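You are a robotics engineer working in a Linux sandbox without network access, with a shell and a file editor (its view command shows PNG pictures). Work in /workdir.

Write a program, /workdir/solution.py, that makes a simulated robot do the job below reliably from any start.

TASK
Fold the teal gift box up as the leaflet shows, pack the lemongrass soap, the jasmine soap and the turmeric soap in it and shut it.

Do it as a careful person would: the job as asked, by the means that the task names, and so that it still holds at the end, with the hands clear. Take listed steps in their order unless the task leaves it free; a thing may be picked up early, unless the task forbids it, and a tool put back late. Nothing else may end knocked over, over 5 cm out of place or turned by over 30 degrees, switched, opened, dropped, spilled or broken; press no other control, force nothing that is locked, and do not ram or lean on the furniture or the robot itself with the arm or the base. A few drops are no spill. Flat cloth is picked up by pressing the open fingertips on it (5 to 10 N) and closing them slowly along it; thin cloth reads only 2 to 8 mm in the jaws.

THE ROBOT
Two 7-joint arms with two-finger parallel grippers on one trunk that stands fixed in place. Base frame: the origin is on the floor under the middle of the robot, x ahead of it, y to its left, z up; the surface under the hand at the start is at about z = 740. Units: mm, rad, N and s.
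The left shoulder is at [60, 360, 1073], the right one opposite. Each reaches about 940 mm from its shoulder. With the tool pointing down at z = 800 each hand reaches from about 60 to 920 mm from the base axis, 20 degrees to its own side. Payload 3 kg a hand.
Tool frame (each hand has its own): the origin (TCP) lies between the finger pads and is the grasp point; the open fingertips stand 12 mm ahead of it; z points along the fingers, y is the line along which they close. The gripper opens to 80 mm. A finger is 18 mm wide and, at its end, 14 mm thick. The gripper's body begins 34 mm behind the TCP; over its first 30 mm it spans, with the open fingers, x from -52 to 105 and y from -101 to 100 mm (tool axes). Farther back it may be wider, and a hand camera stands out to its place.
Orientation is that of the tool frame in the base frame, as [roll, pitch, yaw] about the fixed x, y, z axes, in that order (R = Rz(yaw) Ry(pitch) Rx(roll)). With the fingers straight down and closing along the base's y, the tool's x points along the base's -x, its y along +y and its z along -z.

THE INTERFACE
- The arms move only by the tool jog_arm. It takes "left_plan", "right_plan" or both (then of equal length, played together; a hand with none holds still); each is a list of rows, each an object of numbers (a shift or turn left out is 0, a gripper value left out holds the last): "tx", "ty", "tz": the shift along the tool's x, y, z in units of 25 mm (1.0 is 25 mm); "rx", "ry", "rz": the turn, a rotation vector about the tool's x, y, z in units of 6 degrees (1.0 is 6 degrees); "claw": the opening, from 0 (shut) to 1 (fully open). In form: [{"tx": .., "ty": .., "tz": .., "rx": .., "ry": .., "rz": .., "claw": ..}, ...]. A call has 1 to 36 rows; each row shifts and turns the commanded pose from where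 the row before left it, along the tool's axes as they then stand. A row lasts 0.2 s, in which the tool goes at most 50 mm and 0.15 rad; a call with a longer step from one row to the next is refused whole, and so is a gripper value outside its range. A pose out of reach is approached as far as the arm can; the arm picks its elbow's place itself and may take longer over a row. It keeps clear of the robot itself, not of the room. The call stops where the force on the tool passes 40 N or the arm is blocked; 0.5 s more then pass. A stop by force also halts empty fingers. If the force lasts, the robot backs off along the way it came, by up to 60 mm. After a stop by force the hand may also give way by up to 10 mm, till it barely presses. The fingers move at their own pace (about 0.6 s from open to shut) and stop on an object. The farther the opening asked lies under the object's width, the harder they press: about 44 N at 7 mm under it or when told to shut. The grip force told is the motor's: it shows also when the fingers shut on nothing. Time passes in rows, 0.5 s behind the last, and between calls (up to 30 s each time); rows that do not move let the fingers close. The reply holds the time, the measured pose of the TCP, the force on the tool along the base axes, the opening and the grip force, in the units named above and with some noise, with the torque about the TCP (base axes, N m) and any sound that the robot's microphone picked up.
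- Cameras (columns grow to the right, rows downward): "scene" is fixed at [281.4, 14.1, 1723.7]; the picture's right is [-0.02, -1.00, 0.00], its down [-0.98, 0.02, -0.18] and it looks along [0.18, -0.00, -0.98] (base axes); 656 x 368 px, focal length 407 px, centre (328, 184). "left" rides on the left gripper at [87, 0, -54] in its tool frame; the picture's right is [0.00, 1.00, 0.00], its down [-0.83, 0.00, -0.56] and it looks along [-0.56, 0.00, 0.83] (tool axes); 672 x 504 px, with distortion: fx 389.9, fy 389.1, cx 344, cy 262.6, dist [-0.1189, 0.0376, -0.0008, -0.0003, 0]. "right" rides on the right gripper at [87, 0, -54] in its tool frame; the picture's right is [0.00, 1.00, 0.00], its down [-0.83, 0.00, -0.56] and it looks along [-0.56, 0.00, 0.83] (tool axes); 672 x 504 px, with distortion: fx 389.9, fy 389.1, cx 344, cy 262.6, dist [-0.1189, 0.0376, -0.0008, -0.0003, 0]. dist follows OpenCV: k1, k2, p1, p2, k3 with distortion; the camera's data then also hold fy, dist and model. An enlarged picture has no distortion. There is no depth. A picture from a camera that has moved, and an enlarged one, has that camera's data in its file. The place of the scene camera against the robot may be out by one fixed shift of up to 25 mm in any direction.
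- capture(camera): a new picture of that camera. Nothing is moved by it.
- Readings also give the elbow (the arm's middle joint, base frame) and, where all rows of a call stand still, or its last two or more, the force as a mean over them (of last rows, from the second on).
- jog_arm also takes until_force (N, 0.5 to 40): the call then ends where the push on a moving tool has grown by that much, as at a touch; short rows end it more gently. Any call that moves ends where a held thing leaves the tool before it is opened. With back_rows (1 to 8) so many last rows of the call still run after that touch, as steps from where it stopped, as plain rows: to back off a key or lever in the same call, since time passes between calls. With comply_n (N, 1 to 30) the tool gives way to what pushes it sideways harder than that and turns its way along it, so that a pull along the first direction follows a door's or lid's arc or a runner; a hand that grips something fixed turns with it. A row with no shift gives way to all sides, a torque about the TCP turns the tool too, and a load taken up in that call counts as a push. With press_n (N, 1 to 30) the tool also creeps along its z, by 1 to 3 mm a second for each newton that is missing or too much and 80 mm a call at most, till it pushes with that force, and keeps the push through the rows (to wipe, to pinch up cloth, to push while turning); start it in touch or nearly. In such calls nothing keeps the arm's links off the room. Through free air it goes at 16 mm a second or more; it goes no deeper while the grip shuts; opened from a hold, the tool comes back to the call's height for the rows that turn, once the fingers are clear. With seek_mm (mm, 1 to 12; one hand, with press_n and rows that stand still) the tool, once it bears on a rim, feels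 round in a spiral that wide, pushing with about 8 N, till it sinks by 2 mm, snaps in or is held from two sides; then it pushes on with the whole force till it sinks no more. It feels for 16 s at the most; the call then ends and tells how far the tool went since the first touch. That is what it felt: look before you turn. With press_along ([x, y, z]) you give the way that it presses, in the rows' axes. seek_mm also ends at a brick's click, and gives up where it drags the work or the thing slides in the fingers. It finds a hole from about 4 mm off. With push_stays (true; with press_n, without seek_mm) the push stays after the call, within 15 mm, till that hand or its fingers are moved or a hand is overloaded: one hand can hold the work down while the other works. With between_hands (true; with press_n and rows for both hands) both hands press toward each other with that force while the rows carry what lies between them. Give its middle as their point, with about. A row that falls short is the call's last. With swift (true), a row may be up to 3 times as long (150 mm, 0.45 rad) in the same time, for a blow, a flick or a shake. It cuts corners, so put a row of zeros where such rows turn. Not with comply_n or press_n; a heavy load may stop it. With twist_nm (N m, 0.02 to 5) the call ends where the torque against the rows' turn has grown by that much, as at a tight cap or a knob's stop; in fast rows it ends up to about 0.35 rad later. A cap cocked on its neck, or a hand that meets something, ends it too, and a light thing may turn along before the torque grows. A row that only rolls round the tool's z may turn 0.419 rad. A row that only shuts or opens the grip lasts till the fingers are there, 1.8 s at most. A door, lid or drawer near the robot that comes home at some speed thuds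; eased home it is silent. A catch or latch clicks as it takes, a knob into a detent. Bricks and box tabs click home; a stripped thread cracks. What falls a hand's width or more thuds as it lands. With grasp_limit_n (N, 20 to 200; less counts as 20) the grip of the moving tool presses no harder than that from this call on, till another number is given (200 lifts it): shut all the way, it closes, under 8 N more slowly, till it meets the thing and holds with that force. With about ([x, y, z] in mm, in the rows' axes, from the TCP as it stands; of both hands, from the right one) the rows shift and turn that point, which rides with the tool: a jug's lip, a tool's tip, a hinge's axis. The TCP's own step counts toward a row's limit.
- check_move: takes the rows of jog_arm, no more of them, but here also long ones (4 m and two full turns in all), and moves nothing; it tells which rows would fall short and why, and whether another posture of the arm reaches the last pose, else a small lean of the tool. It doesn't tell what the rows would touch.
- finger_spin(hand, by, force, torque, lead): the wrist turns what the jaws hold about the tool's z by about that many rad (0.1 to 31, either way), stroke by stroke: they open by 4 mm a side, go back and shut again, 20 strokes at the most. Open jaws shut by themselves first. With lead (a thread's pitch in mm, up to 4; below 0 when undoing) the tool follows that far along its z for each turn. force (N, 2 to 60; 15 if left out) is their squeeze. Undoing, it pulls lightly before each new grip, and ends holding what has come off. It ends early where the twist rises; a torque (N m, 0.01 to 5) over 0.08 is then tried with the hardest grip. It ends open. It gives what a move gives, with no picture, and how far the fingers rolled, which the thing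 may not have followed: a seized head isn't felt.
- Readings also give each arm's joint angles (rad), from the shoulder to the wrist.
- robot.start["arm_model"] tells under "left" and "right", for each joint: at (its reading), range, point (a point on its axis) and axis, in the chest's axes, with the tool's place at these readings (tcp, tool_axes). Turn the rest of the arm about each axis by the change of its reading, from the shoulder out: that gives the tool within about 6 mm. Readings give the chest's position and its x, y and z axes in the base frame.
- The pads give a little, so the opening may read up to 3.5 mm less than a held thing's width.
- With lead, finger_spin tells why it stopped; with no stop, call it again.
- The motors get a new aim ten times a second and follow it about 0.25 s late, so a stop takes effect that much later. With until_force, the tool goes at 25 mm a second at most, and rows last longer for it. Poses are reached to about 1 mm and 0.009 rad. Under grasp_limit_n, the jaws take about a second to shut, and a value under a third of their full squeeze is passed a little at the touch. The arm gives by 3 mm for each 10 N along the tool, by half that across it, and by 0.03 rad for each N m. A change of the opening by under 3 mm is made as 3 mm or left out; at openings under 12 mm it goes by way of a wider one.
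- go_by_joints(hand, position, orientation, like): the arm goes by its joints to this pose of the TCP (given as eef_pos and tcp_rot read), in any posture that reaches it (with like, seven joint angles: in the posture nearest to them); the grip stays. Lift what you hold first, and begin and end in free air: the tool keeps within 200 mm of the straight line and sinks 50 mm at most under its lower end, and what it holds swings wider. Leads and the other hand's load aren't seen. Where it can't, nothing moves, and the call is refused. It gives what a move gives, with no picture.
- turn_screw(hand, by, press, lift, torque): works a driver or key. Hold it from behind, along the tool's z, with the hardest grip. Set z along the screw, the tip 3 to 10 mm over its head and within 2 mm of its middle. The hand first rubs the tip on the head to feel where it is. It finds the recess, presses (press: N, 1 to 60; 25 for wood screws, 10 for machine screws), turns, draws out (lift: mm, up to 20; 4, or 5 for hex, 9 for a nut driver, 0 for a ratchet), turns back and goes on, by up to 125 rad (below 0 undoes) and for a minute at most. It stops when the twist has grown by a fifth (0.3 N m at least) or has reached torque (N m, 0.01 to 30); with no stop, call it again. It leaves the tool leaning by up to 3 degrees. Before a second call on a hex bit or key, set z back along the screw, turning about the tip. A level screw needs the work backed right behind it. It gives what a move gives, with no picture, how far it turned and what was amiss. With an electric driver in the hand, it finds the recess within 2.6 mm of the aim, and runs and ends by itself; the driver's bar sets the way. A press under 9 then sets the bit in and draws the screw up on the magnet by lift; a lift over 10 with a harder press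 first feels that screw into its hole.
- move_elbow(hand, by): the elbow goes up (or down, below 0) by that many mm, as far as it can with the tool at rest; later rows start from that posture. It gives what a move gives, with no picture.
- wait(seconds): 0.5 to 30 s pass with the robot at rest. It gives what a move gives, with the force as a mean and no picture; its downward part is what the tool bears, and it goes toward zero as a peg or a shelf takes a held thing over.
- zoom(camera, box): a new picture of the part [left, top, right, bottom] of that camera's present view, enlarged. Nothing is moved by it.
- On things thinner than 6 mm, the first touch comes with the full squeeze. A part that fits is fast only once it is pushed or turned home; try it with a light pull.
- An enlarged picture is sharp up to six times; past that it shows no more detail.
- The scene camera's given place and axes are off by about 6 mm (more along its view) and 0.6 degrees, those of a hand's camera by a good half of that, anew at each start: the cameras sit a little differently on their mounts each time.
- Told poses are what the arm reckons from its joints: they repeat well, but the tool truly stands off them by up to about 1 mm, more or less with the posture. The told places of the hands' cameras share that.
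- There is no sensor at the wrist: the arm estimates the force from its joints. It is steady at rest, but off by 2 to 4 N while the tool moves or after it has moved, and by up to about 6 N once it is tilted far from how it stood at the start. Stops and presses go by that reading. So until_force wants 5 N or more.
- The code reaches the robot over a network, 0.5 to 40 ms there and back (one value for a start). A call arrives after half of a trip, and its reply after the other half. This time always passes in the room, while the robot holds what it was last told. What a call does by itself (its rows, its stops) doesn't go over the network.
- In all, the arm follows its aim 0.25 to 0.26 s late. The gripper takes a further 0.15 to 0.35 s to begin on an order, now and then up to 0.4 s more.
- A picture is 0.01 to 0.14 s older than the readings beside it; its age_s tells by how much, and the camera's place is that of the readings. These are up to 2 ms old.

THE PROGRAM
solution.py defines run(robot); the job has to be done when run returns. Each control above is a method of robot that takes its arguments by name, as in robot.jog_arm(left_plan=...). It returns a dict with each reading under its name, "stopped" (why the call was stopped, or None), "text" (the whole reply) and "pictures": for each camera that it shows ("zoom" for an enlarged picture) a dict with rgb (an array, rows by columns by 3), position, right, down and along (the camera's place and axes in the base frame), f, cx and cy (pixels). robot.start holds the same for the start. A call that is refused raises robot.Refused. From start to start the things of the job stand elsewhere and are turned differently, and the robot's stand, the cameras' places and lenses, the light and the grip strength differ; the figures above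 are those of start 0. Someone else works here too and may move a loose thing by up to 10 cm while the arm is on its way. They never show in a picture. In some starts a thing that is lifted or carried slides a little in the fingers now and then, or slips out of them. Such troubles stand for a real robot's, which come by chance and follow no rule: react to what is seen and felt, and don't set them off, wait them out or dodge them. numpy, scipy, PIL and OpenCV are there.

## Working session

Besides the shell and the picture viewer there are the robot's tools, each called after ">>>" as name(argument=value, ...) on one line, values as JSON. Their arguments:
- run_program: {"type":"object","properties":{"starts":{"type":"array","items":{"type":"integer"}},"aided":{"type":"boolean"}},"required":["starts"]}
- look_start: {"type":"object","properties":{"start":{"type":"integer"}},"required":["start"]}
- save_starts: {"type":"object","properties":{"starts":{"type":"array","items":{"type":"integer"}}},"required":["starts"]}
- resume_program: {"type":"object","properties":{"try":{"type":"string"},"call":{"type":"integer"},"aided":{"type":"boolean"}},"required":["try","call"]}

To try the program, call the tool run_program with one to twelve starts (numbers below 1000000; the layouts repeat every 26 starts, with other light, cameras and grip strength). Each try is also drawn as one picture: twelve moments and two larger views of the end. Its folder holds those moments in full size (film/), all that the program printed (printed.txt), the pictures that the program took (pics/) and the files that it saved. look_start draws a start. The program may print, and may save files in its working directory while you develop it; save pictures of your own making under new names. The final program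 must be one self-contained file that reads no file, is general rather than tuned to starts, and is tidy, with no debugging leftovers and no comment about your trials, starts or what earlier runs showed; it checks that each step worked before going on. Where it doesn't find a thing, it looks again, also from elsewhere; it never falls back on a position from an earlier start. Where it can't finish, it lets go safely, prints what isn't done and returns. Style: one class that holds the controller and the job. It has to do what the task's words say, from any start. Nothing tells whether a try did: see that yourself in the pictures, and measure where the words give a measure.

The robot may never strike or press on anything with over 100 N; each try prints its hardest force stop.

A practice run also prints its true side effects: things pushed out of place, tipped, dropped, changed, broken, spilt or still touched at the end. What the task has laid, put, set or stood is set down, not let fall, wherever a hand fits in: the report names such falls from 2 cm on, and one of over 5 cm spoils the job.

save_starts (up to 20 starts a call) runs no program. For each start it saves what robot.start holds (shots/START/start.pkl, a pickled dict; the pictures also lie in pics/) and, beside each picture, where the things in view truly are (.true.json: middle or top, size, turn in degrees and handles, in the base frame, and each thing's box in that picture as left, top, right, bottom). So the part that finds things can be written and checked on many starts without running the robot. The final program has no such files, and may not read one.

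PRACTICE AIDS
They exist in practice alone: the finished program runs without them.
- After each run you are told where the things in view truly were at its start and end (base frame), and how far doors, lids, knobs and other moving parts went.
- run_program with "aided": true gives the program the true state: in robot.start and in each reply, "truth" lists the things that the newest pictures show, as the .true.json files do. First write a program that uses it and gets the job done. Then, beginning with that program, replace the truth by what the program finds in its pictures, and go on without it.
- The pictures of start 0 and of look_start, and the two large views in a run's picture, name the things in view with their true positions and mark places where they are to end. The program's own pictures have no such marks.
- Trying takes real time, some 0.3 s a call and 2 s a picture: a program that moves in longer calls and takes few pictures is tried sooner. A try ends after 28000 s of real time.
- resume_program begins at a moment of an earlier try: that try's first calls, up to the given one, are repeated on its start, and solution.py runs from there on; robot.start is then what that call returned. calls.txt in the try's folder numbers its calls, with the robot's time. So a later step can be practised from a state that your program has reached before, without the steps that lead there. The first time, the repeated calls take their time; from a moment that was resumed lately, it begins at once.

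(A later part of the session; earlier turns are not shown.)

```bash
cd /workdir && ls && ls src tools && wc -l src/job.py && cat src/t_exp2.py && sed -n 1,330p src/job.py
```

```text
pics
py
runs
shots
solution.py
src
start0
tools
v
src:
final_086.py
job.py
job_075.py
job_078.py
job_080.py
job_081.py
job_086.py
job_v0.py
t_exp.py
t_exp2.py
t_log.py
t_opt.py
t_survey.py
t_x.py

tools:
__pycache__
base0.py
build.py
cal.py
chain.py
dev.py
dry.py
ed.py
edges.py
fittest.py
fk.py
geo.py
iktest.py
lay.py
lifts.sh
mont.py
off.py
poses.json
rect.py
sheet.py
soaptest.py
tr.sh
1393 src/job.py
RESUME=('085_start127',8); LAST=11
"""Fold the teal gift box, pack the three soaps into it and shut it.

Lengths are in mm and angles in degrees.  The box's frame has its origin under the middle
of the box's floor, u towards the lid, v to the left and z up from the table.  A hand's pose
is (x, y, z, azimuth, lean x, lean y): the middle of its fingertips, the direction in which
its camera stands out, and how far its wrist leans from the vertical.
"""
import re

import cv2
import numpy as np
from scipy.optimize import least_squares, minimize
from scipy.spatial.transform import Rotation

TABLE = 740.0
BOARD = 3.0             # thickness of the card
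TIP = 12.4              # from the TCP to the fingertips
FINGER = 13.5           # thickness of a fingertip
SPRING = 3.1            # N for each mm that the arm is told to sink into something firm
SIDE = {"left": 1, "right": -1}
OTHER = {"left": "right", "right": "left"}
BASE = (0.0, 0.0, 0.0)  # the base frame as a place (x, y, yaw)
STILL = {}

# The flat blank.  Each panel has a parent and a convex outline whose first edge is its crease.
PANELS = {
    "floor": (None, [(-61.5, -96.5), (61.5, -96.5), (61.5, 96.5), (-61.5, 96.5)]),
    "front wall": ("floor", [(-61.5, -98), (-61.5, 98), (-100.5, 98), (-100.5, -98)]),
    "wall top": ("front wall", [(-100.5, -93.5), (-100.5, 93.5), (-107.5, 93.5), (-107.5, -93.5)]),
    "inner wall": ("wall top", [(-107.5, -93.5), (-107.5, 93.5), (-144, 90.5), (-144, -90.5)]),
    "back wall": ("floor", [(61.5, -96.5), (61.5, 96.5), (100.5, 96.5), (100.5, -96.5)]),
    "lid": ("back wall", [(100.5, -92), (100.5, 92), (213.5, 92), (213.5, -92)]),
    "flap": ("lid", [(213.5, -86), (213.5, 86), (243, 75.5), (243, -75.5)]),
}
PAIRED_PANELS = {
    "{} side": ("floor", [(-58.5, 96.5), (58.5, 96.5), (58.5, 135.5), (-58.5, 135.5)]),
    "{} front ear": ("{} side", [(-58.2, 100), (-58.2, 133.5), (-87.7, 133.5), (-107.7, 124), (-107.7, 100)]),
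    "{} back ear": ("{} side", [(58.2, 100), (58.2, 133.5), (85.2, 133.5), (105.2, 124), (105.2, 100)]),
    "{} wing": ("lid", [(108, 92), (208, 92), (195, 122.5), (142, 122.5), (130, 116.5), (120.5, 110),
                        (113, 103), (109, 97)]),
    "{} tab": ("inner wall", [(-144, 36), (-144, 69), (-147, 67.5), (-147, 37.5)]),
}
PANELS.update({name.format(hand): (parent.format(hand), [(u, sign * v) for u, v in outline])
               for hand, sign in SIDE.items() for name, (parent, outline) in PAIRED_PANELS.items()})
MIDDLE = 48.0           # u of the flat blank's middle

# Kinds of pixel and their colours as (ln red/green, ln blue/green).
WOOD, TEAL, WHITE, GREEN, ORANGE, DARK, HIDDEN = range(7)
COLOURS = np.array([(0.36, -0.54), (-0.95, 0.0), (0.03, -0.07), (-0.8, -0.95), (0.62, -1.15)], np.float32)
BOX_WORTH = np.float32([-1, 1, -0.5, 0, 0, 0, 0])  # how far each kind speaks for the box being there

# Each soap's colour and the v of its place in the box, in the order of packing.
SOAPS = {"lemongrass": (GREEN, 0.0), "jasmine": (WHITE, 54.0), "turmeric": (ORANGE, -54.0)}
SOAP_U = 3.0
SOAP_LENGTH, SOAP_WIDTH, SOAP_HEIGHT, SOAP_BAND = 68.0, 44.0, 24.0, 26.0
# The ways to grip a soap, the best first: the span between the fingers and how far they open for it.
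END_GRIPS = [(SOAP_LENGTH, 80), (SOAP_LENGTH, 75)]
ALL_GRIPS = [(SOAP_WIDTH, 80), (SOAP_LENGTH, 80), (SOAP_WIDTH, 56)]

# Card springs back, so a crease is bent beyond its angle.  For each kind of panel: the angle
# that it should keep, how much less will do, and how far it is bent at first and at most.
CREASES = {"side": (86, 5, 159, 168), "ear": (86, 14, 146, 148), "wing": (95, 7, 160, 174),
           "flap": (54, 12, 104, 108), "wall": (47, 7, 92, 92)}
KEPT = 0.66             # the share of any further bending that a crease keeps

# The shapes in which the front wall and the lid come to rest, from flat to finished.
FRONT = ("front wall", "wall top", "inner wall")
FRONT_STATES = [dict(zip(FRONT, (wall, *curl))) for wall in (0, 4, 8, 12, 17, 24, 32, 40, 50)
                for curl in ((0, 0), (7, 0), (14, 3), (22, 6), (22, 20), (38, 10), (52, 8), (55, 28), (55, 45), (55, 62))]
FRONT_STATES.append(dict(zip(FRONT, (90, 87, 92))))
LID_STATES = [{"back wall": wall, "lid": lid, "flap": 88 if lid > 85 else 54}
              for wall in (40, 48, 56, 88) for lid in range(0, 97, 8)]

# The hand's fingers, body and camera as blocks: from and to along its azimuth, half width, height over the fingertips.
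HAND = np.array([(-9, 9, FINGER, 0), (-19, 19, 101, 46), (-53, 107, 17, 55)])


def ray(angle):
    """The unit vector in a plane at this angle."""
    return np.array([np.cos(np.radians(angle)), np.sin(np.radians(angle))])


def wrap(angle, period=360):
    return (angle + period / 2) % period - period / 2


def turned(vector):
    """The rotation matrix of a rotation vector in degrees."""
    return Rotation.from_rotvec(np.radians(vector)).as_matrix()


def unit(vectors):
    return vectors / np.linalg.norm(vectors, axis=-1, keepdims=True)


def placed(place, points):
    """Points (u, v) of the frame at place (x, y, yaw), in the base frame."""
    return np.asarray(points, float) @ turned((0, 0, place[2]))[:2, :2].T + place[:2]


def within(place, points):
    """Points (x, y) of the base frame, in the frame at place."""
    return (np.asarray(points, float) - place[:2]) @ turned((0, 0, place[2]))[:2, :2]


def attitude(pose):
    """The tool's axes at a pose."""
    return turned((-pose[5], pose[4], 0)) @ turned((0, 0, pose[3])) @ np.diag([1.0, -1.0, -1.0])


def pose_of(hand, tip, axes):
    """The pose that has the fingertips at a point and the tool along these axes."""
    tilt = np.degrees(np.arccos(np.clip(-axes[2, 2], -1, 1)))
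    lean = -tilt * axes[:2, 2] / max(np.hypot(*axes[:2, 2]), 1e-9)
    across = turned((lean[1], -lean[0], 0)) @ axes[:, 0]
    middle = 135 * SIDE[hand]
    return np.array([*tip, middle + wrap(np.degrees(np.arctan2(across[1], across[0])) - middle), *lean])


def on_lid(wall, lid, along, out=BOARD / 2):
    """The (u, z) of a point on the lid's outside, at these angles of the back wall and the lid."""
    return (61.5, BOARD / 2) + 39 * ray(wall) + along * ray(wall + lid) + out * ray(wall + lid - 90)


class GiftBoxJob:
    def __init__(self, robot):
        self.robot = robot
        self.troubles = (RuntimeError, robot.Refused)
        self.reading = robot.start
        self.arm_model = robot.start["arm_model"]
        self.split = np.zeros(2)                              # how far each arm truly stands off the mean of both
        self.aim = {hand: self.pose(hand) for hand in SIDE}
        self.mount = {hand: np.zeros(6) for hand in SIDE}     # each hand camera's shift and turn
        self.calibrated = False
        self.front_edge = None                                # x of the table's near edge
        self.far_edge = None                                  # (y, x) along the far end of the free table
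        self.place = np.zeros(3)                              # the box's (x, y, yaw)
        self.angle = dict.fromkeys(PANELS, 0.0)
        self.creased = []                                     # the panels whose angles are followed
        self.bend = {kind: crease[2] for kind, crease in CREASES.items()}
        self.preload = dict.fromkeys(PANELS, 2.5)             # how far a finger is driven against a panel's edge
        self.clicks = 0
        self.soaps = {}                                       # each soap's (x, y, yaw)
        self.on_edge = {}                                     # whether it stands on its long edge
        self.packed = []
        self.load = None                                      # the hand that holds a soap, and where it took it
        self.build_model()

    # ------------------------------------------------------------------ moving

    def pose(self, hand):
        """The hand's measured pose."""
        axes = Rotation.from_euler("xyz", self.reading[hand + "_tcp_rot"]).as_matrix()
        tip = np.array(self.reading[hand + "_eef_pos"]) + TIP * axes[:, 2] + (*(SIDE[hand] * self.split), -TABLE)
        return pose_of(hand, tip, axes)

    def to(self, u, v, z, azimuth, lean=(0, 0), pace=35, claw=None, frame=None):
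        """A step to a pose in the box's frame or in another, at so many mm a row."""
        frame = self.place if frame is None else frame
        pose = np.array([*placed(frame, (u, v)), z, azimuth + frame[2], *placed((0, 0, frame[2]), lean)])
        return {"pose": pose, "pace": pace, "claw": claw}

    @staticmethod
    def shifted(step, by, **changes):
        """The step, shifted along the base's axes."""
        return {**step, "pose": step["pose"] + np.r_[by, 0, 0, 0], **changes}

    def spread(self, hand, steps):
        """Steps as one pose and opening for each row."""
        rows, last = [], self.aim[hand]
        for step in steps:
            pose = step.get("pose", last)
            change = pose - last
            turn = abs(change[3]) + np.hypot(*change[4:])
            count = int(np.ceil(max(1, np.linalg.norm(change[:3]) / step.get("pace", 35), turn / 8) - 1e-6))
            rows += [{"pose": last + change * (i + 1) / count, "claw": step.get("claw")} for i in range(count)]
            last = pose
        return rows

    def plan(self, hand, rows):
        """Rows of poses as jog_arm takes them; the hand's aim follows."""
        plan = []
        for row in rows:
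            before, after = attitude(self.aim[hand]), attitude(row["pose"])
            shift = row["pose"][:3] - self.aim[hand][:3] - TIP * (after[:, 2] - before[:, 2])
            turn = np.degrees(Rotation.from_matrix(before.T @ after).as_rotvec())
            values = zip(("tx", "ty", "tz", "rx", "ry", "rz"), [*(before.T @ shift / 25), *(turn / 6)])
            plan.append({key: float(value) for key, value in values if abs(value) > 1e-7})
            if row["claw"] is not None:
                plan[-1]["claw"] = row["claw"] / 80
            self.aim[hand] = row["pose"]
        return plan

    def move(self, steps, may_stop=False, **options):
        """Play the steps of one hand or of both together.

        A stop is an error unless may_stop is set; then its reason is returned.
        """
        while any(steps.values()):
            rows = {hand: self.spread(hand, path) for hand, path in steps.items()}
            count = min(36, max(map(len, rows.values())))
            plans = {hand + "_plan": (self.plan(hand, path[:count]) + [{}] * count)[:count]
                     for hand, path in rows.items()}
            self.reading = self.robot.jog_arm(**plans, **options)
            self.clicks += "".join(re.findall(r"heard:.*", self.reading["text"])).count("click")
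            stop = self.reading["stopped"] or ("out of reach" in self.reading["text"] and "a pose is out of reach")
            if stop:
                self.aim.update({hand: self.pose(hand) for hand in rows})
                if may_stop:
                    return stop
                if "held thing" not in stop:
                    raise RuntimeError(stop)
                count = int(re.search(r"row (\d+)", stop).group(1)) - 1
            steps = {hand: path[count:] for hand, path in rows.items()}
        return None

    def go(self, hand, *steps, **options):
        return self.move({hand: steps}, **options)

    def pause(self, seconds):
        self.reading = self.robot.wait(seconds=seconds)

    def ascent(self, hand, height, pace=25):
        """Steps that take the hand straight up, gently at first."""
        here = {"pose": self.aim[hand]}
        climb = height - here["pose"][2]
        if climb <= 1:
            return []
        return [self.shifted(here, (0, 0, min(climb, 12)), pace=4), self.shifted(here, (0, 0, climb), pace=pace)]

    def rise(self, hand, height, pace=25):
        self.go(hand, *self.ascent(hand, height, pace))

    def approach(self, hand, step, height=110):
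        """Bring the hand over a step's pose at a safe height, then down to it."""
        climb = max(height - step["pose"][2], 0)
        self.go(hand, *self.ascent(hand, step["pose"][2] + climb), self.shifted(step, (0, 0, climb), pace=35))
        if np.linalg.norm((self.aim[hand] - self.pose(hand))[:3]) > 3:
            self.pause(0.5)
            self.aim[hand] = self.pose(hand)
        if climb:
            self.go(hand, self.shifted(step, (0, 0, min(climb, 40)), pace=25), {**step, "pace": 10})

    def land(self, hand, step, force):
        """Set the fingertips slowly on a surface, which they touch at the step's pose, and press."""
        for _ in range(3):
            path = [self.shifted(step, (0, 0, z), pace=pace)
                    for z, pace in ((7, 10), (3, 2), (-1.2, 0.6), (-max(force / SPRING, 1.2), 1.5))]
            stop = self.go(hand, *path, STILL, STILL, may_stop=True)
            if self.pose(hand)[2] > step["pose"][2] + 8:
                break
            if not stop:
                return self.pose(hand)[2]
        raise RuntimeError(f"the {hand} hand finds no footing")

    def arm_shape(self, hand, joints):
        """The TCP, the tool's axes and the elbow's outward swing at these joint angles."""
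        model = self.arm_model[hand]
        axes, origin, points = np.eye(3), np.array(self.reading["chest position"], float), []
        for point, axis, at, joint in zip(np.array(model["point"]), np.array(model["axis"]), model["at"], joints):
            points.append(axes @ point + origin)
            turn = turned(unit(axis) * np.degrees(joint - at))
            origin, axes = origin + axes @ (point - turn @ point), axes @ turn
        reach, elbow = unit(points[4] - points[0]), points[3] - points[0]
        up = unit((0, 0, 1) - reach * reach[2])
        swing = np.degrees(np.arctan2(SIDE[hand] * elbow @ np.cross(up, reach), elbow @ up))
        return axes @ model["tcp"] + origin, axes @ np.array(model["tool_axes"]).T, swing

    def set_elbow(self, hand, y=None):
        """Turn the elbow out for work at a y near the middle, to keep the forearms apart; else up, clear of the walls."""
        joints = self.reading[hand + "_joint angles"]
        swing = 0 if y is None else np.interp(max(SIDE[hand] * y, SIDE[hand] * self.aim[hand][1]), (140, 300), (46, 0))
        if swing - 15 < self.arm_shape(hand, joints)[2] < max(swing + 5, 18):
            return
        self.rise(hand, 270, 35)    # the hand dips and sways on the way
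        axes = attitude(self.aim[hand])
        tcp = self.aim[hand][:3] - (*(SIDE[hand] * self.split), -TABLE) - TIP * axes[:, 2]

        def miss(trial):
            position, tool, now = self.arm_shape(hand, trial)
            return np.r_[position - tcp, 200 * Rotation.from_matrix(tool @ axes.T).as_rotvec(), 0.3 * (now - swing)]

        low, high = np.array(self.arm_model[hand]["range"]).T + [[0.1], [-0.1]]
        seed = np.r_[np.array([-0.4, 0.9, 1.0, 0, -1.3, 0]) * swing / 50 + (0, 0, 0, 2.3, 0, 0.8), joints[6]]
        like = least_squares(miss, np.clip(seed, low + 0.01, high - 0.01), bounds=(low, high)).x
        try:
            self.reading = self.robot.go_by_joints(hand=hand, position=tcp.tolist(), like=like.tolist(),
                                                   orientation=Rotation.from_matrix(axes).as_euler("xyz").tolist())
        except self.robot.Refused:
            return
        if self.reading["stopped"]:
            self.aim[hand] = self.pose(hand)
            raise RuntimeError(self.reading["stopped"])

    def stand_by(self):
        """Take both hands to where they wait, high beside the box, with their cameras on it."""
        for hand in sorted(SIDE, key=lambda hand: -self.aim[hand][2]):
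            step = self.to(30, SIDE[hand] * 125, 180, SIDE[hand] * 90, claw=80, frame=(*self.place[:2], 0))
            self.approach(hand, step)
            self.set_elbow(hand, step["pose"][1])
            if self.aim[hand][2] > 181:
                self.go(hand, step)

    def stand_back(self, x, ys):
        """Take the hands high up to these ys, where their cameras overlook the table."""
        self.move({hand: self.ascent(hand, 270, 35) for hand in ys})
        for hand in ys:
            self.set_elbow(hand)
        self.move({hand: [self.to(x, y, 400, SIDE[hand] * 90, (0, -SIDE[hand] * 15), claw=80, frame=BASE)]
                   for hand, y in ys.items()})

    def let_go(self):
        """Put back a soap that is still held, open the fingers and take both hands up and apart."""
        for hand in SIDE:
            self.aim[hand] = self.pose(hand)
        if self.load and self.holds(self.load[0]):
            hand, origin = self.load
            self.rise(hand, 61)
            self.go(hand, self.shifted(origin, (0, 0, 61 - origin["pose"][2]), pace=20), may_stop=True)
            self.lower(hand, origin)
        self.load = None
        for hand in sorted(SIDE, key=lambda hand: -self.aim[hand][2]):
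            for _ in range(3):
                here, width = {"pose": self.aim[hand]}, self.reading[hand + "_grip_width"]
                climb, aside = max(20, 180 - here["pose"][2]), max(0, 150 - SIDE[hand] * here["pose"][1])
                steps = [self.shifted(here, (0, 0, z), pace=pace, claw=min(80, width + more))
                         for z, pace, more in ((0, 4, 8), (8, 4, 16), (18, 4, 36), (climb, 10, 80))]
                stop = self.go(hand, *steps, self.shifted(steps[-1], (0, SIDE[hand] * aside, 0), pace=20), may_stop=True)
                if not stop:
                    break
```

```bash
cd /workdir && sed -n 330,700p src/job.py
```

```text
                    break
                if "reach" in stop or "other arm" in stop:     # too near a part of the robot itself
                    point, (z, azimuth) = self.aim[hand][:2], self.aim[hand][2:4]
                    point = point + 40 * unit((550, SIDE[hand] * 300) - point)
                    self.go(hand, self.to(*point, z + 15, azimuth, pace=10, frame=BASE), may_stop=True)

    # ------------------------------------------------------------------ pictures

    def look(self, hand):
        """A picture from a hand's camera, with the kind of each pixel and its amount of teal."""
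        view = dict(self.robot.capture(camera=hand)["pictures"][hand], hand=hand)
        self.sort_pixels(view, self.pose(hand), self.reading[hand + "_grip_width"])
        return view

    def sort_pixels(self, view, pose, opening):
        image = cv2.GaussianBlur(view["rgb"].astype(np.float32), (0, 0), 0.8)
        colour = np.log((image[..., ::2] + 3) / (image[..., 1:2] + 3))
        kind = ((colour[..., None, :] - COLOURS) ** 2).sum(-1).argmin(-1).astype(np.uint8)
        # The lamp's gloss pales a colour but leaves the differences of its parts.
        light = image.sum(-1)
        red, green, blue = np.moveaxis(image, -1, 0)
        warmth, redness = (np.percentile(np.r_[(red - other)[kind == WOOD], 60], 90) for other in (blue, green))
        kind[(kind == WHITE) & (red - blue > 0.47 * warmth)] = WOOD
        kind[(kind == WHITE) & (np.minimum(green - red, green - blue) > 0.17 * warmth)] = GREEN
        kind[(kind == WHITE) & (blue - red > 0.3 * warmth) & (green - red > 0.6 * (blue - red) + 0.1 * warmth)] = TEAL
        kind[(kind == WOOD) & (red - green > 1.25 * redness)] = ORANGE
        kind[(kind == ORANGE) & (red - green < 0.65 * redness)] = DARK
        kind[(light < 45) | ((kind == WHITE) & (light < 0.75 * np.median(light)))] = DARK
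        rimmed = np.zeros_like(kind)    # under strong gloss, only the rim of the orange soap differs from wood
        for rim in cv2.findContours(np.uint8(kind == ORANGE), cv2.RETR_EXTERNAL, cv2.CHAIN_APPROX_SIMPLE)[0]:
            cv2.fillConvexPoly(rimmed, cv2.convexHull(rim), 1)
        kind[(kind == WOOD) & (rimmed > 0) & (light > np.median(light))] = ORANGE
        for sign in SIDE.values():
            corners = np.array([(x, sign * (opening / 2 + y), z) for x in (-9.5, 9.5)
                                for y, z in ((-1, 0), (14, 0), (-1, -20), (27, -28), (6, -48), (29, -48))])
            hull = cv2.convexHull(self.project(view, pose[:3] + corners @ attitude(pose).T).astype(np.int32))
            cv2.fillConvexPoly(kind, hull, HIDDEN)
        view.update(kind=kind, teal=image @ np.float32([-0.72, 0.5, 0.5]))

    def camera(self, view):
        """The camera's place over the table and its axes, corrected for how it sits on the hand."""
        hand, axes = view["hand"], np.column_stack([view["right"], view["down"], view["along"]])
        eye = view["position"] + axes @ self.mount[hand][:3] + (*(SIDE[hand] * self.split), -TABLE)
        return eye, axes @ turned(self.mount[hand][3:])

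    def project(self, view, points):
        """The pixels at which points (x, y, z over the table) appear."""
        eye, axes = self.camera(view)
        seen = (points - eye) @ axes
        x, y = np.clip(np.moveaxis(seen[..., :2] / np.maximum(seen[..., 2:], 1), -1, 0), -3, 3)
        k1, k2, p1, p2, k3 = view.get("dist", (0,) * 5)
        r2 = x * x + y * y
        bulge = 1 + r2 * (k1 + r2 * (k2 + r2 * k3))
        x, y = x * bulge + 2 * p1 * x * y + p2 * (r2 + 2 * x * x), y * bulge + 2 * p2 * x * y + p1 * (r2 + 2 * y * y)
        pixels = np.stack([view["f"] * x + view["cx"], view.get("fy", view["f"]) * y + view["cy"]], -1)
        return (pixels - 0.5).astype(np.float32)

    def kinds_at(self, view, points):
        return cv2.remap(view["kind"], self.project(view, points), None, cv2.INTER_NEAREST, borderValue=HIDDEN)

    def chart(self, views, height):
        """The kinds of pixel on a level plane, each from the nearest view that shows it, and the plane's grid."""
        xs, ys = np.arange(120, 1040, 4.0), np.arange(-620, 621, 4.0)
        grid = np.stack(np.meshgrid(xs, ys, height, indexing="ij"), -1)[:, :, 0]
        kinds = np.array([self.kinds_at(view, grid) for view in views])
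        away = np.array([np.linalg.norm(grid - self.camera(view)[0], axis=-1) for view in views])
        return np.take_along_axis(kinds, (away + 1e4 * (kinds == HIDDEN)).argmin(0)[None], 0)[0], grid

    def overlap(self, views, worths, shapes):
        """The worth of all pixels that some convex shapes cover, and their number."""
        total = area = 0.0
        for view, worth in zip(views, worths):
            canvas = np.zeros(worth.shape, np.uint8)
            for corners in shapes:
                hull = cv2.convexHull(np.round(16 * self.project(view, corners)).astype(np.int32))
                cv2.fillConvexPoly(canvas, hull, 1, shift=4)
            covered = cv2.countNonZero(canvas)
            total += cv2.mean(worth, canvas)[0] * covered
            area += covered
        return total, area

    def match(self, views, worth, shapes_at, seeds, stride):
        """The place near one of the seeds at which a shape best covers its colours, and their mean and total worth."""
        worths = [cv2.GaussianBlur(np.float32(worth)[view["kind"]], (0, 0), 1.5) for view in views]

        def cost(place):
            return -self.overlap(views, worths, shapes_at(place))[0]

        fits = [minimize(cost, seed, method="Nelder-Mead", options={
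            "initial_simplex": seed + np.vstack([np.zeros(3), stride * np.eye(3)]), "xatol": 0.3, "fatol": 20})
            for seed in sorted(np.array(seeds, float), key=cost)[:4]]
        best = min(fits, key=lambda fit: fit.fun).x
        total, area = self.overlap(views, worths, shapes_at(best))
        return np.array([*best[:2], wrap(best[2])]), total / max(area, 1), total

    # ------------------------------------------------------------------ the box's model

    def build_model(self):
        """Each panel's crease, corners and faces, and points along all edges."""
        self.hinge, self.corners, self.faces = {}, {}, {}
        owners, points, tangents, inwards = [], [], [], []
        for index, (name, (_, outline)) in enumerate(PANELS.items()):
            flat = np.array([(u, v, 0.0) for u, v in outline])
            spans = np.roll(flat, -1, 0) - flat
            normals = unit(np.cross(spans, (0, 0, 1)))
            normals *= np.sign(normals[0] @ (flat[0] - flat.mean(0)))
            creases = [np.array(other[:2]) for key, (parent, other) in PANELS.items() if name in (key, parent)]
            folded = [any(np.abs((ends - start[:2]) @ normal[:2]).max() < 0.6
                          and np.linalg.norm(ends[1] - ends[0]) > 0.6 * np.linalg.norm(span) for ends in creases)
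                      for start, span, normal in zip(flat, spans, normals)]
            self.hinge[name] = flat[0] + (0, 0, BOARD / 2), np.cross((0, 0, 1), normals[0])
            self.corners[name] = np.vstack([flat, flat + (0, 0, BOARD)])
            self.faces[name] = (np.vstack([normals, (0, 0, -1), (0, 0, 1)]),
                                np.r_[(normals * flat).sum(1), 0, BOARD], np.r_[folded, True, True])
            for start, span, normal in zip(flat, spans, normals):
                count = max(1, int(np.linalg.norm(span) / 5))
                for share in (np.arange(count) + 0.5) / count:
                    for z in (0, BOARD):
                        owners.append(index)
                        points.append(start + share * span + (0, 0, z))
                        tangents.append(unit(span))
                        inwards.append(-normal)
        self.edge_points = tuple(map(np.array, (owners, points, tangents, inwards)))

    def panel_poses(self, place, angle):
        """The axes and origin of each panel, as two arrays."""
        poses = {None: (turned((0, 0, place[2])), np.array([*place[:2], 0]))}
        for name, (parent, _) in PANELS.items():
            (axes, origin), (point, axis) = poses[parent], self.hinge[name]
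            turn = turned(axis * angle[name])
            poses[name] = axes @ turn, origin + axes @ (point - turn @ point)
        return tuple(np.array([poses[name][part] for name in PANELS]) for part in (0, 1))

    def box_shapes(self, place, angle=None):
        return [corners @ axes.T + origin
                for corners, axes, origin in zip(self.corners.values(), *self.panel_poses(place, angle or self.angle))]

    def cast(self, poses, eye, targets):
        """For rays from the eye to targets: how much of the way they meet the box, and whether it is teal there."""
        nearest, teal = np.full(len(targets), np.inf), np.zeros(len(targets), bool)
        for (normals, levels, printed), axes, origin in zip(self.faces.values(), *poses):
            slope = (targets - eye) @ axes @ normals.T + 1e-9
            way = (levels - normals @ ((eye - origin) @ axes)) / slope
            entries = np.where(slope < 0, way, 0)
            entry = entries.max(1)
            hit = entry < np.minimum(np.where(slope > 0, way, np.inf).min(1), nearest)
            nearest[hit], teal[hit] = entry[hit], printed[entries.argmax(1)[hit]]
        return nearest, teal

    def find_edges(self, view, angle, reach, only="floor"):
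        """Where the picture shows the edges at which the model's teal ends.

        Gives the edge points that should be in view, how far off each was found (in mm or, from afar, in pixels;
        nan if not within reach), the plane through the camera in which it lies, and whether it runs along u.
        """
        poses = self.panel_poses(self.place, angle)
        owners, points, tangents, inwards = self.edge_points
        family = [only]
        for name, (parent, _) in PANELS.items():
            family += [name] * (parent in family)
        chosen = np.flatnonzero(np.isin(list(PANELS), family)[owners])
        points, tangents, inwards = (np.einsum("nij,nj->ni", poses[0][owners[chosen]], vectors[chosen])
                                     for vectors in (points, tangents, inwards))
        points += poses[1][owners[chosen]]
        eye, axes = self.camera(view)
        depth = np.linalg.norm(points - eye, axis=1)
        pixel = depth / view["f"]
        out = unit(np.cross(points - eye, tangents))
        out *= np.where((out * inwards).sum(1) > 0, -1, 1)[:, None]
        keep = self.kinds_at(view, (points - 2.5 * pixel[:, None] * out)[None])[0] != HIDDEN
        for offset in (-1, 1, -2.5, 2.5):
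            way, teal = self.cast(poses, eye, (points + offset * pixel[:, None] * out)[keep])
            keep[keep] = ~teal if offset > 0 else teal & (np.abs(way - 1) * depth[keep] < 8)
        if not keep.any():
            return chosen[keep], np.zeros(0), np.zeros((0, 3)), np.zeros(0, bool)
        chosen, points, tangents, out, pixel = (part[keep] for part in (chosen, points, tangents, out, pixel))

        offsets = np.maximum(reach, 3 * pixel)[:, None] * np.linspace(-1, 1, 61)

        def across(pixels):
            return points[:, None] + (offsets + pixels * pixel[:, None])[..., None] * out[:, None]

        inner, before, after, outer = (cv2.remap(view["teal"], self.project(view, across(pixels)), None, cv2.INTER_LINEAR)
                                       for pixels in (-2, -0.7, 0.7, 2))
        inside, outside = self.kinds_at(view, across(-2)), self.kinds_at(view, across(2))
        fall = before - after
        peak = (fall >= np.roll(fall, 1, 1)) & (fall > np.roll(fall, -1, 1))
        peak &= (inside == TEAL) & (outside != HIDDEN) & (outer < 0.55 * inner) & (fall > 0.25 * (inner - outer))
        peak[:, [0, -1]] = False
        best = np.where(peak, np.abs(offsets), np.inf).argmin(1)
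        miss = np.where(peak.any(1), offsets[np.arange(len(best)), best], np.nan)
        planes = unit(np.cross(points + np.nan_to_num(miss)[:, None] * out - eye, tangents)) @ axes
        telling = peak.any(1) | (np.isin(inside[:, 30], (TEAL, WOOD)) & np.isin(outside[:, 30], (TEAL, WOOD)))
        lengthwise = np.abs(tangents[:, :2] @ ray(self.place[2])) > 0.7
        return tuple(part[telling] for part in (chosen, miss / np.maximum(pixel, 1), planes, lengthwise))

    def fit_box(self, views, reaches=(7, 4, 2.5)):
        """Fit the box's place and creases to pictures, at first the cameras' mounts too; tells whether they agree."""
        free = list(self.creased)
        before = np.r_[self.place, self.split, [self.angle[name] for name in free]]
        likely, slack, share = before, [30] * 3 + [0.5] * 2 + [3] * len(free), 0.55
        if not self.calibrated:
            before, likely = np.r_[before, self.mount["left"], self.mount["right"]], np.r_[before, np.zeros(12)]
            slack, share, reaches = slack + ([3.5] * 3 + [0.35] * 3) * 2, 0.82, (14, 9, *reaches)

        def adopt(values):
            self.place, self.split = np.array([*values[:2], wrap(values[2])]), values[3:5]
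            self.angle = {**self.angle, **dict(zip(free, values[5:]))}
            if not self.calibrated:
                self.mount = dict(zip(SIDE, values[-12:].reshape(2, 6)))

        def errors(values, edges, scale):
            adopt(values)
            axes, origins = self.panel_poses(self.place, self.angle)
            parts = [(values - likely) / slack]
            for view, (chosen, found, planes, _) in zip(views, edges):
                owners = self.edge_points[0][chosen]
                points = np.einsum("nij,nj->ni", axes[owners], self.edge_points[1][chosen]) + origins[owners]
                eye, camera = self.camera(view)
                miss = (((points - eye) @ camera) * planes).sum(1)[np.isfinite(found)]
                parts.append(scale * np.sign(miss) * np.sqrt(np.log1p((miss / scale) ** 2)))
            return np.concatenate(parts)

        values = before
        for reach in reaches:
            edges = [self.find_edges(view, self.angle, reach) for view in views]
            values = least_squares(errors, values, args=(edges, reach / 3), max_nfev=15).x
            adopt(values)
        edges = [self.find_edges(view, self.angle, 3) for view in views]
        miss, lengthwise = (np.concatenate([edge[part] for edge in edges]) for part in (1, 3))
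        close = np.abs(np.nan_to_num(miss, nan=9)) < 2
        self.agreement = [(close[group].sum(), group.sum()) for group in (lengthwise, ~lengthwise)]  # dev
        if close.sum() < 40 or any(group.sum() > 30 and close[group].mean() < share for group in (lengthwise, ~lengthwise)):
            adopt(before)
            return False
        for hand, sign in SIDE.items():
            self.aim[hand] = self.aim[hand] + np.r_[sign * (self.split - before[3:5]), 0, 0, 0, 0]
        return True

    def read_creases(self, views, states):
        """Adopt that one of several states, each some panels' angles, which best agrees with the pictures."""
        worths = [BOX_WORTH[view["kind"]] for view in views]

        def agreement(state):
            angle = {**self.angle, **state}
            misses = np.concatenate([self.find_edges(view, angle, 4, next(iter(state)))[1] for view in views])
            covered = self.overlap(views, worths, self.box_shapes(self.place, angle))[0]
            return (np.exp(-(np.nan_to_num(misses, nan=9) / 2) ** 2) - 0.35).sum() + covered / 200

        self.angle.update(max(states, key=agreement))
        self.creased += [name for name in states[0] if name not in self.creased]

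    # ------------------------------------------------------------------ finding things

    def overview(self, x=550, outs=(380, 200)):
        views = []
        for out in outs:
            self.stand_back(x, {hand: sign * out for hand, sign in SIDE.items()})
            views += [self.look(hand) for hand in SIDE]
        return views

    def find_table(self, views):
        """The table's near edge, and how far it is free before the leaflet or the wall."""
        kinds, grid = self.chart(views, 0)
        xs, ys = grid[:, 0, 0], grid[0, :, 1]
        middle = kinds[:, np.abs(ys) < 400]
        rows = np.isin(middle, (WOOD, TEAL)).sum(1) > 0.6 * np.maximum((middle != HIDDEN).sum(1), 20)
        self.front_edge = xs[np.convolve(rows, np.ones(10), "valid").argmax()]
        wood = cv2.morphologyEx(np.uint8(kinds == WOOD), cv2.MORPH_OPEN, np.ones((2, 2)))
        wood_beyond = cv2.dilate(wood, np.ones((30, 1)), anchor=(0, 0))
        white = cv2.morphologyEx(np.uint8(kinds == WHITE), cv2.MORPH_OPEN, np.ones((3, 3)))
        blocked = (white > wood_beyond) & (xs > self.front_edge + 400)[:, None]
        blocked[-1] = True
        self.far_edge = ys, cv2.medianBlur(np.float32(xs[blocked.argmax(0)])[None], 5)[0]

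    def room(self, y, spread):
        """The x up to which the table is free between y - spread and y + spread."""
        ys, xs = self.far_edge
        return xs[np.abs(ys - np.clip(y, ys[0], ys[-1])) <= spread].min()

    def find_box(self, views):
        """Look for the box anywhere on the table."""
        kinds, grid = self.chart(views, BOARD)
        teal = np.uint8((kinds == TEAL) & (grid[..., 0] < self.far_edge[1]))
        count, labels, stats, _ = cv2.connectedComponentsWithStats(cv2.morphologyEx(teal, cv2.MORPH_CLOSE, np.ones((3, 3))))
        if count < 2:
            return False
        middle = grid[labels == 1 + stats[1:, cv2.CC_STAT_AREA].argmax()].mean(0)[:2]
        corners = np.vstack(self.box_shapes(BASE))[:, :2]
        offset = (corners.min(0) + corners.max(0)) / 2
        seeds = [(*(middle - placed((0, 0, yaw), offset)), yaw) for yaw in range(0, 360, 15)]
        place, share, _ = self.match(views, BOX_WORTH, self.box_shapes, seeds, 12)
        if share < 0.4:
            return False
        self.place = place
        return self.fit_box(views, reaches=(12, 7, 4))

    def measure(self, views, states=()):
        """Find the box where it was or else anywhere, in one of these states; tells whether it was found."""
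        place, angle = self.place, dict(self.angle)
        guesses = [{}, *states[::len(states) // 4 + 1]]
        for find, guess in [(self.fit_box, {})] + [(self.find_box, guess) for guess in guesses]:
            self.angle.update(guess)
            found = find(views)
            if states:
                self.read_creases(views, states)
                found = self.fit_box(views)
            if found:
                return True
            self.place, self.angle = place, dict(angle)
        return False

    def confirm(self):
        """Make sure, just before touching it, that the box is still where it was; a held soap blocks its hand's view."""
        views = [self.look(hand) for hand in ([OTHER[self.load[0]]] if self.load else SIDE)]
        if not self.fit_box(views):
            place, share, _ = self.match(views, BOX_WORTH, self.box_shapes, [self.place], 8)
            if share < 0.25 or (np.abs(place - self.place) > (5, 5, 3)).any():
                raise RuntimeError("the box has moved")

    def survey(self, states=()):
        """Find the box and the loose soaps from high up, and from other places if one does not show."""
        for x in (550, 430, 660):
            views = self.overview(x)
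            if not self.creased:
                self.find_table(views)
            if not self.measure(views, states):
                missing = "the box"
                continue
            missing = " and ".join(f"the {name} soap" for name in self.loose() if not self.find_soap(views, name))
            if not missing:
                return
        raise RuntimeError(f"{missing} cannot be found")

    def calibrate(self):
        """Learn how the cameras sit on the hands from several views of the flat blank."""
        for x in (550, 430, 660):
            views = self.overview(x)
            self.find_table(views)
            if not self.find_box(views):
                continue
            frame = (*placed(self.place, (MIDDLE, 0)), 0)
            for hand, sign in SIDE.items():
                self.stand_back(500, {OTHER[hand]: -sign * max(380, 330 - sign * frame[1])})
                for azimuth, lean, distance in ((90, -20, 330), (10, -12, 280), (90, 5, 230), (170, 0, 280)):
                    step = self.to(0, 0, 0, sign * azimuth, lean * ray(sign * azimuth), claw=80, frame=frame)
                    eye = np.array([87, 0, -54 - TIP]) + distance * np.array([-0.56, 0, 0.83])
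                    self.go(hand, self.shifted(step, -attitude(step["pose"]) @ eye))
                    views.append(self.look(hand))
            if self.fit_box(views):
                self.calibrated = True
                return
        raise RuntimeError("the flat box cannot be found")

    def find_soap(self, views, name, near=None):
        """Look for a soap, anywhere or near a point; tells whether it was found."""
        colour = SOAPS[name][0]
        kinds, grid = self.chart(views, 18)
        own = np.float32(kinds == colour)
        score = cv2.GaussianBlur(own * (grid[..., 0] > self.front_edge), (0, 0), 5, borderType=cv2.BORDER_CONSTANT)
        if colour == WHITE:     # neither the band of another soap nor the leaflet or a wall
            score -= cv2.GaussianBlur(np.float32(np.isin(kinds, (GREEN, ORANGE))), (0, 0), 5)
            score -= 1.5 * cv2.blur(own, (37, 37), borderType=cv2.BORDER_REPLICATE)
        score[grid[..., 0] > np.minimum(self.far_edge[1] - 15, self.room(0, 110) + 30)] = 0
        if near is not None:
            score[np.linalg.norm(grid[..., :2] - near, axis=-1) > 130] = 0
        for _ in range(3):
            if score.max() < 0.15:
                break
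            middle = grid.reshape(-1, 3)[score.argmax(), :2]
            if self.fit_soap(views, name, middle):
```

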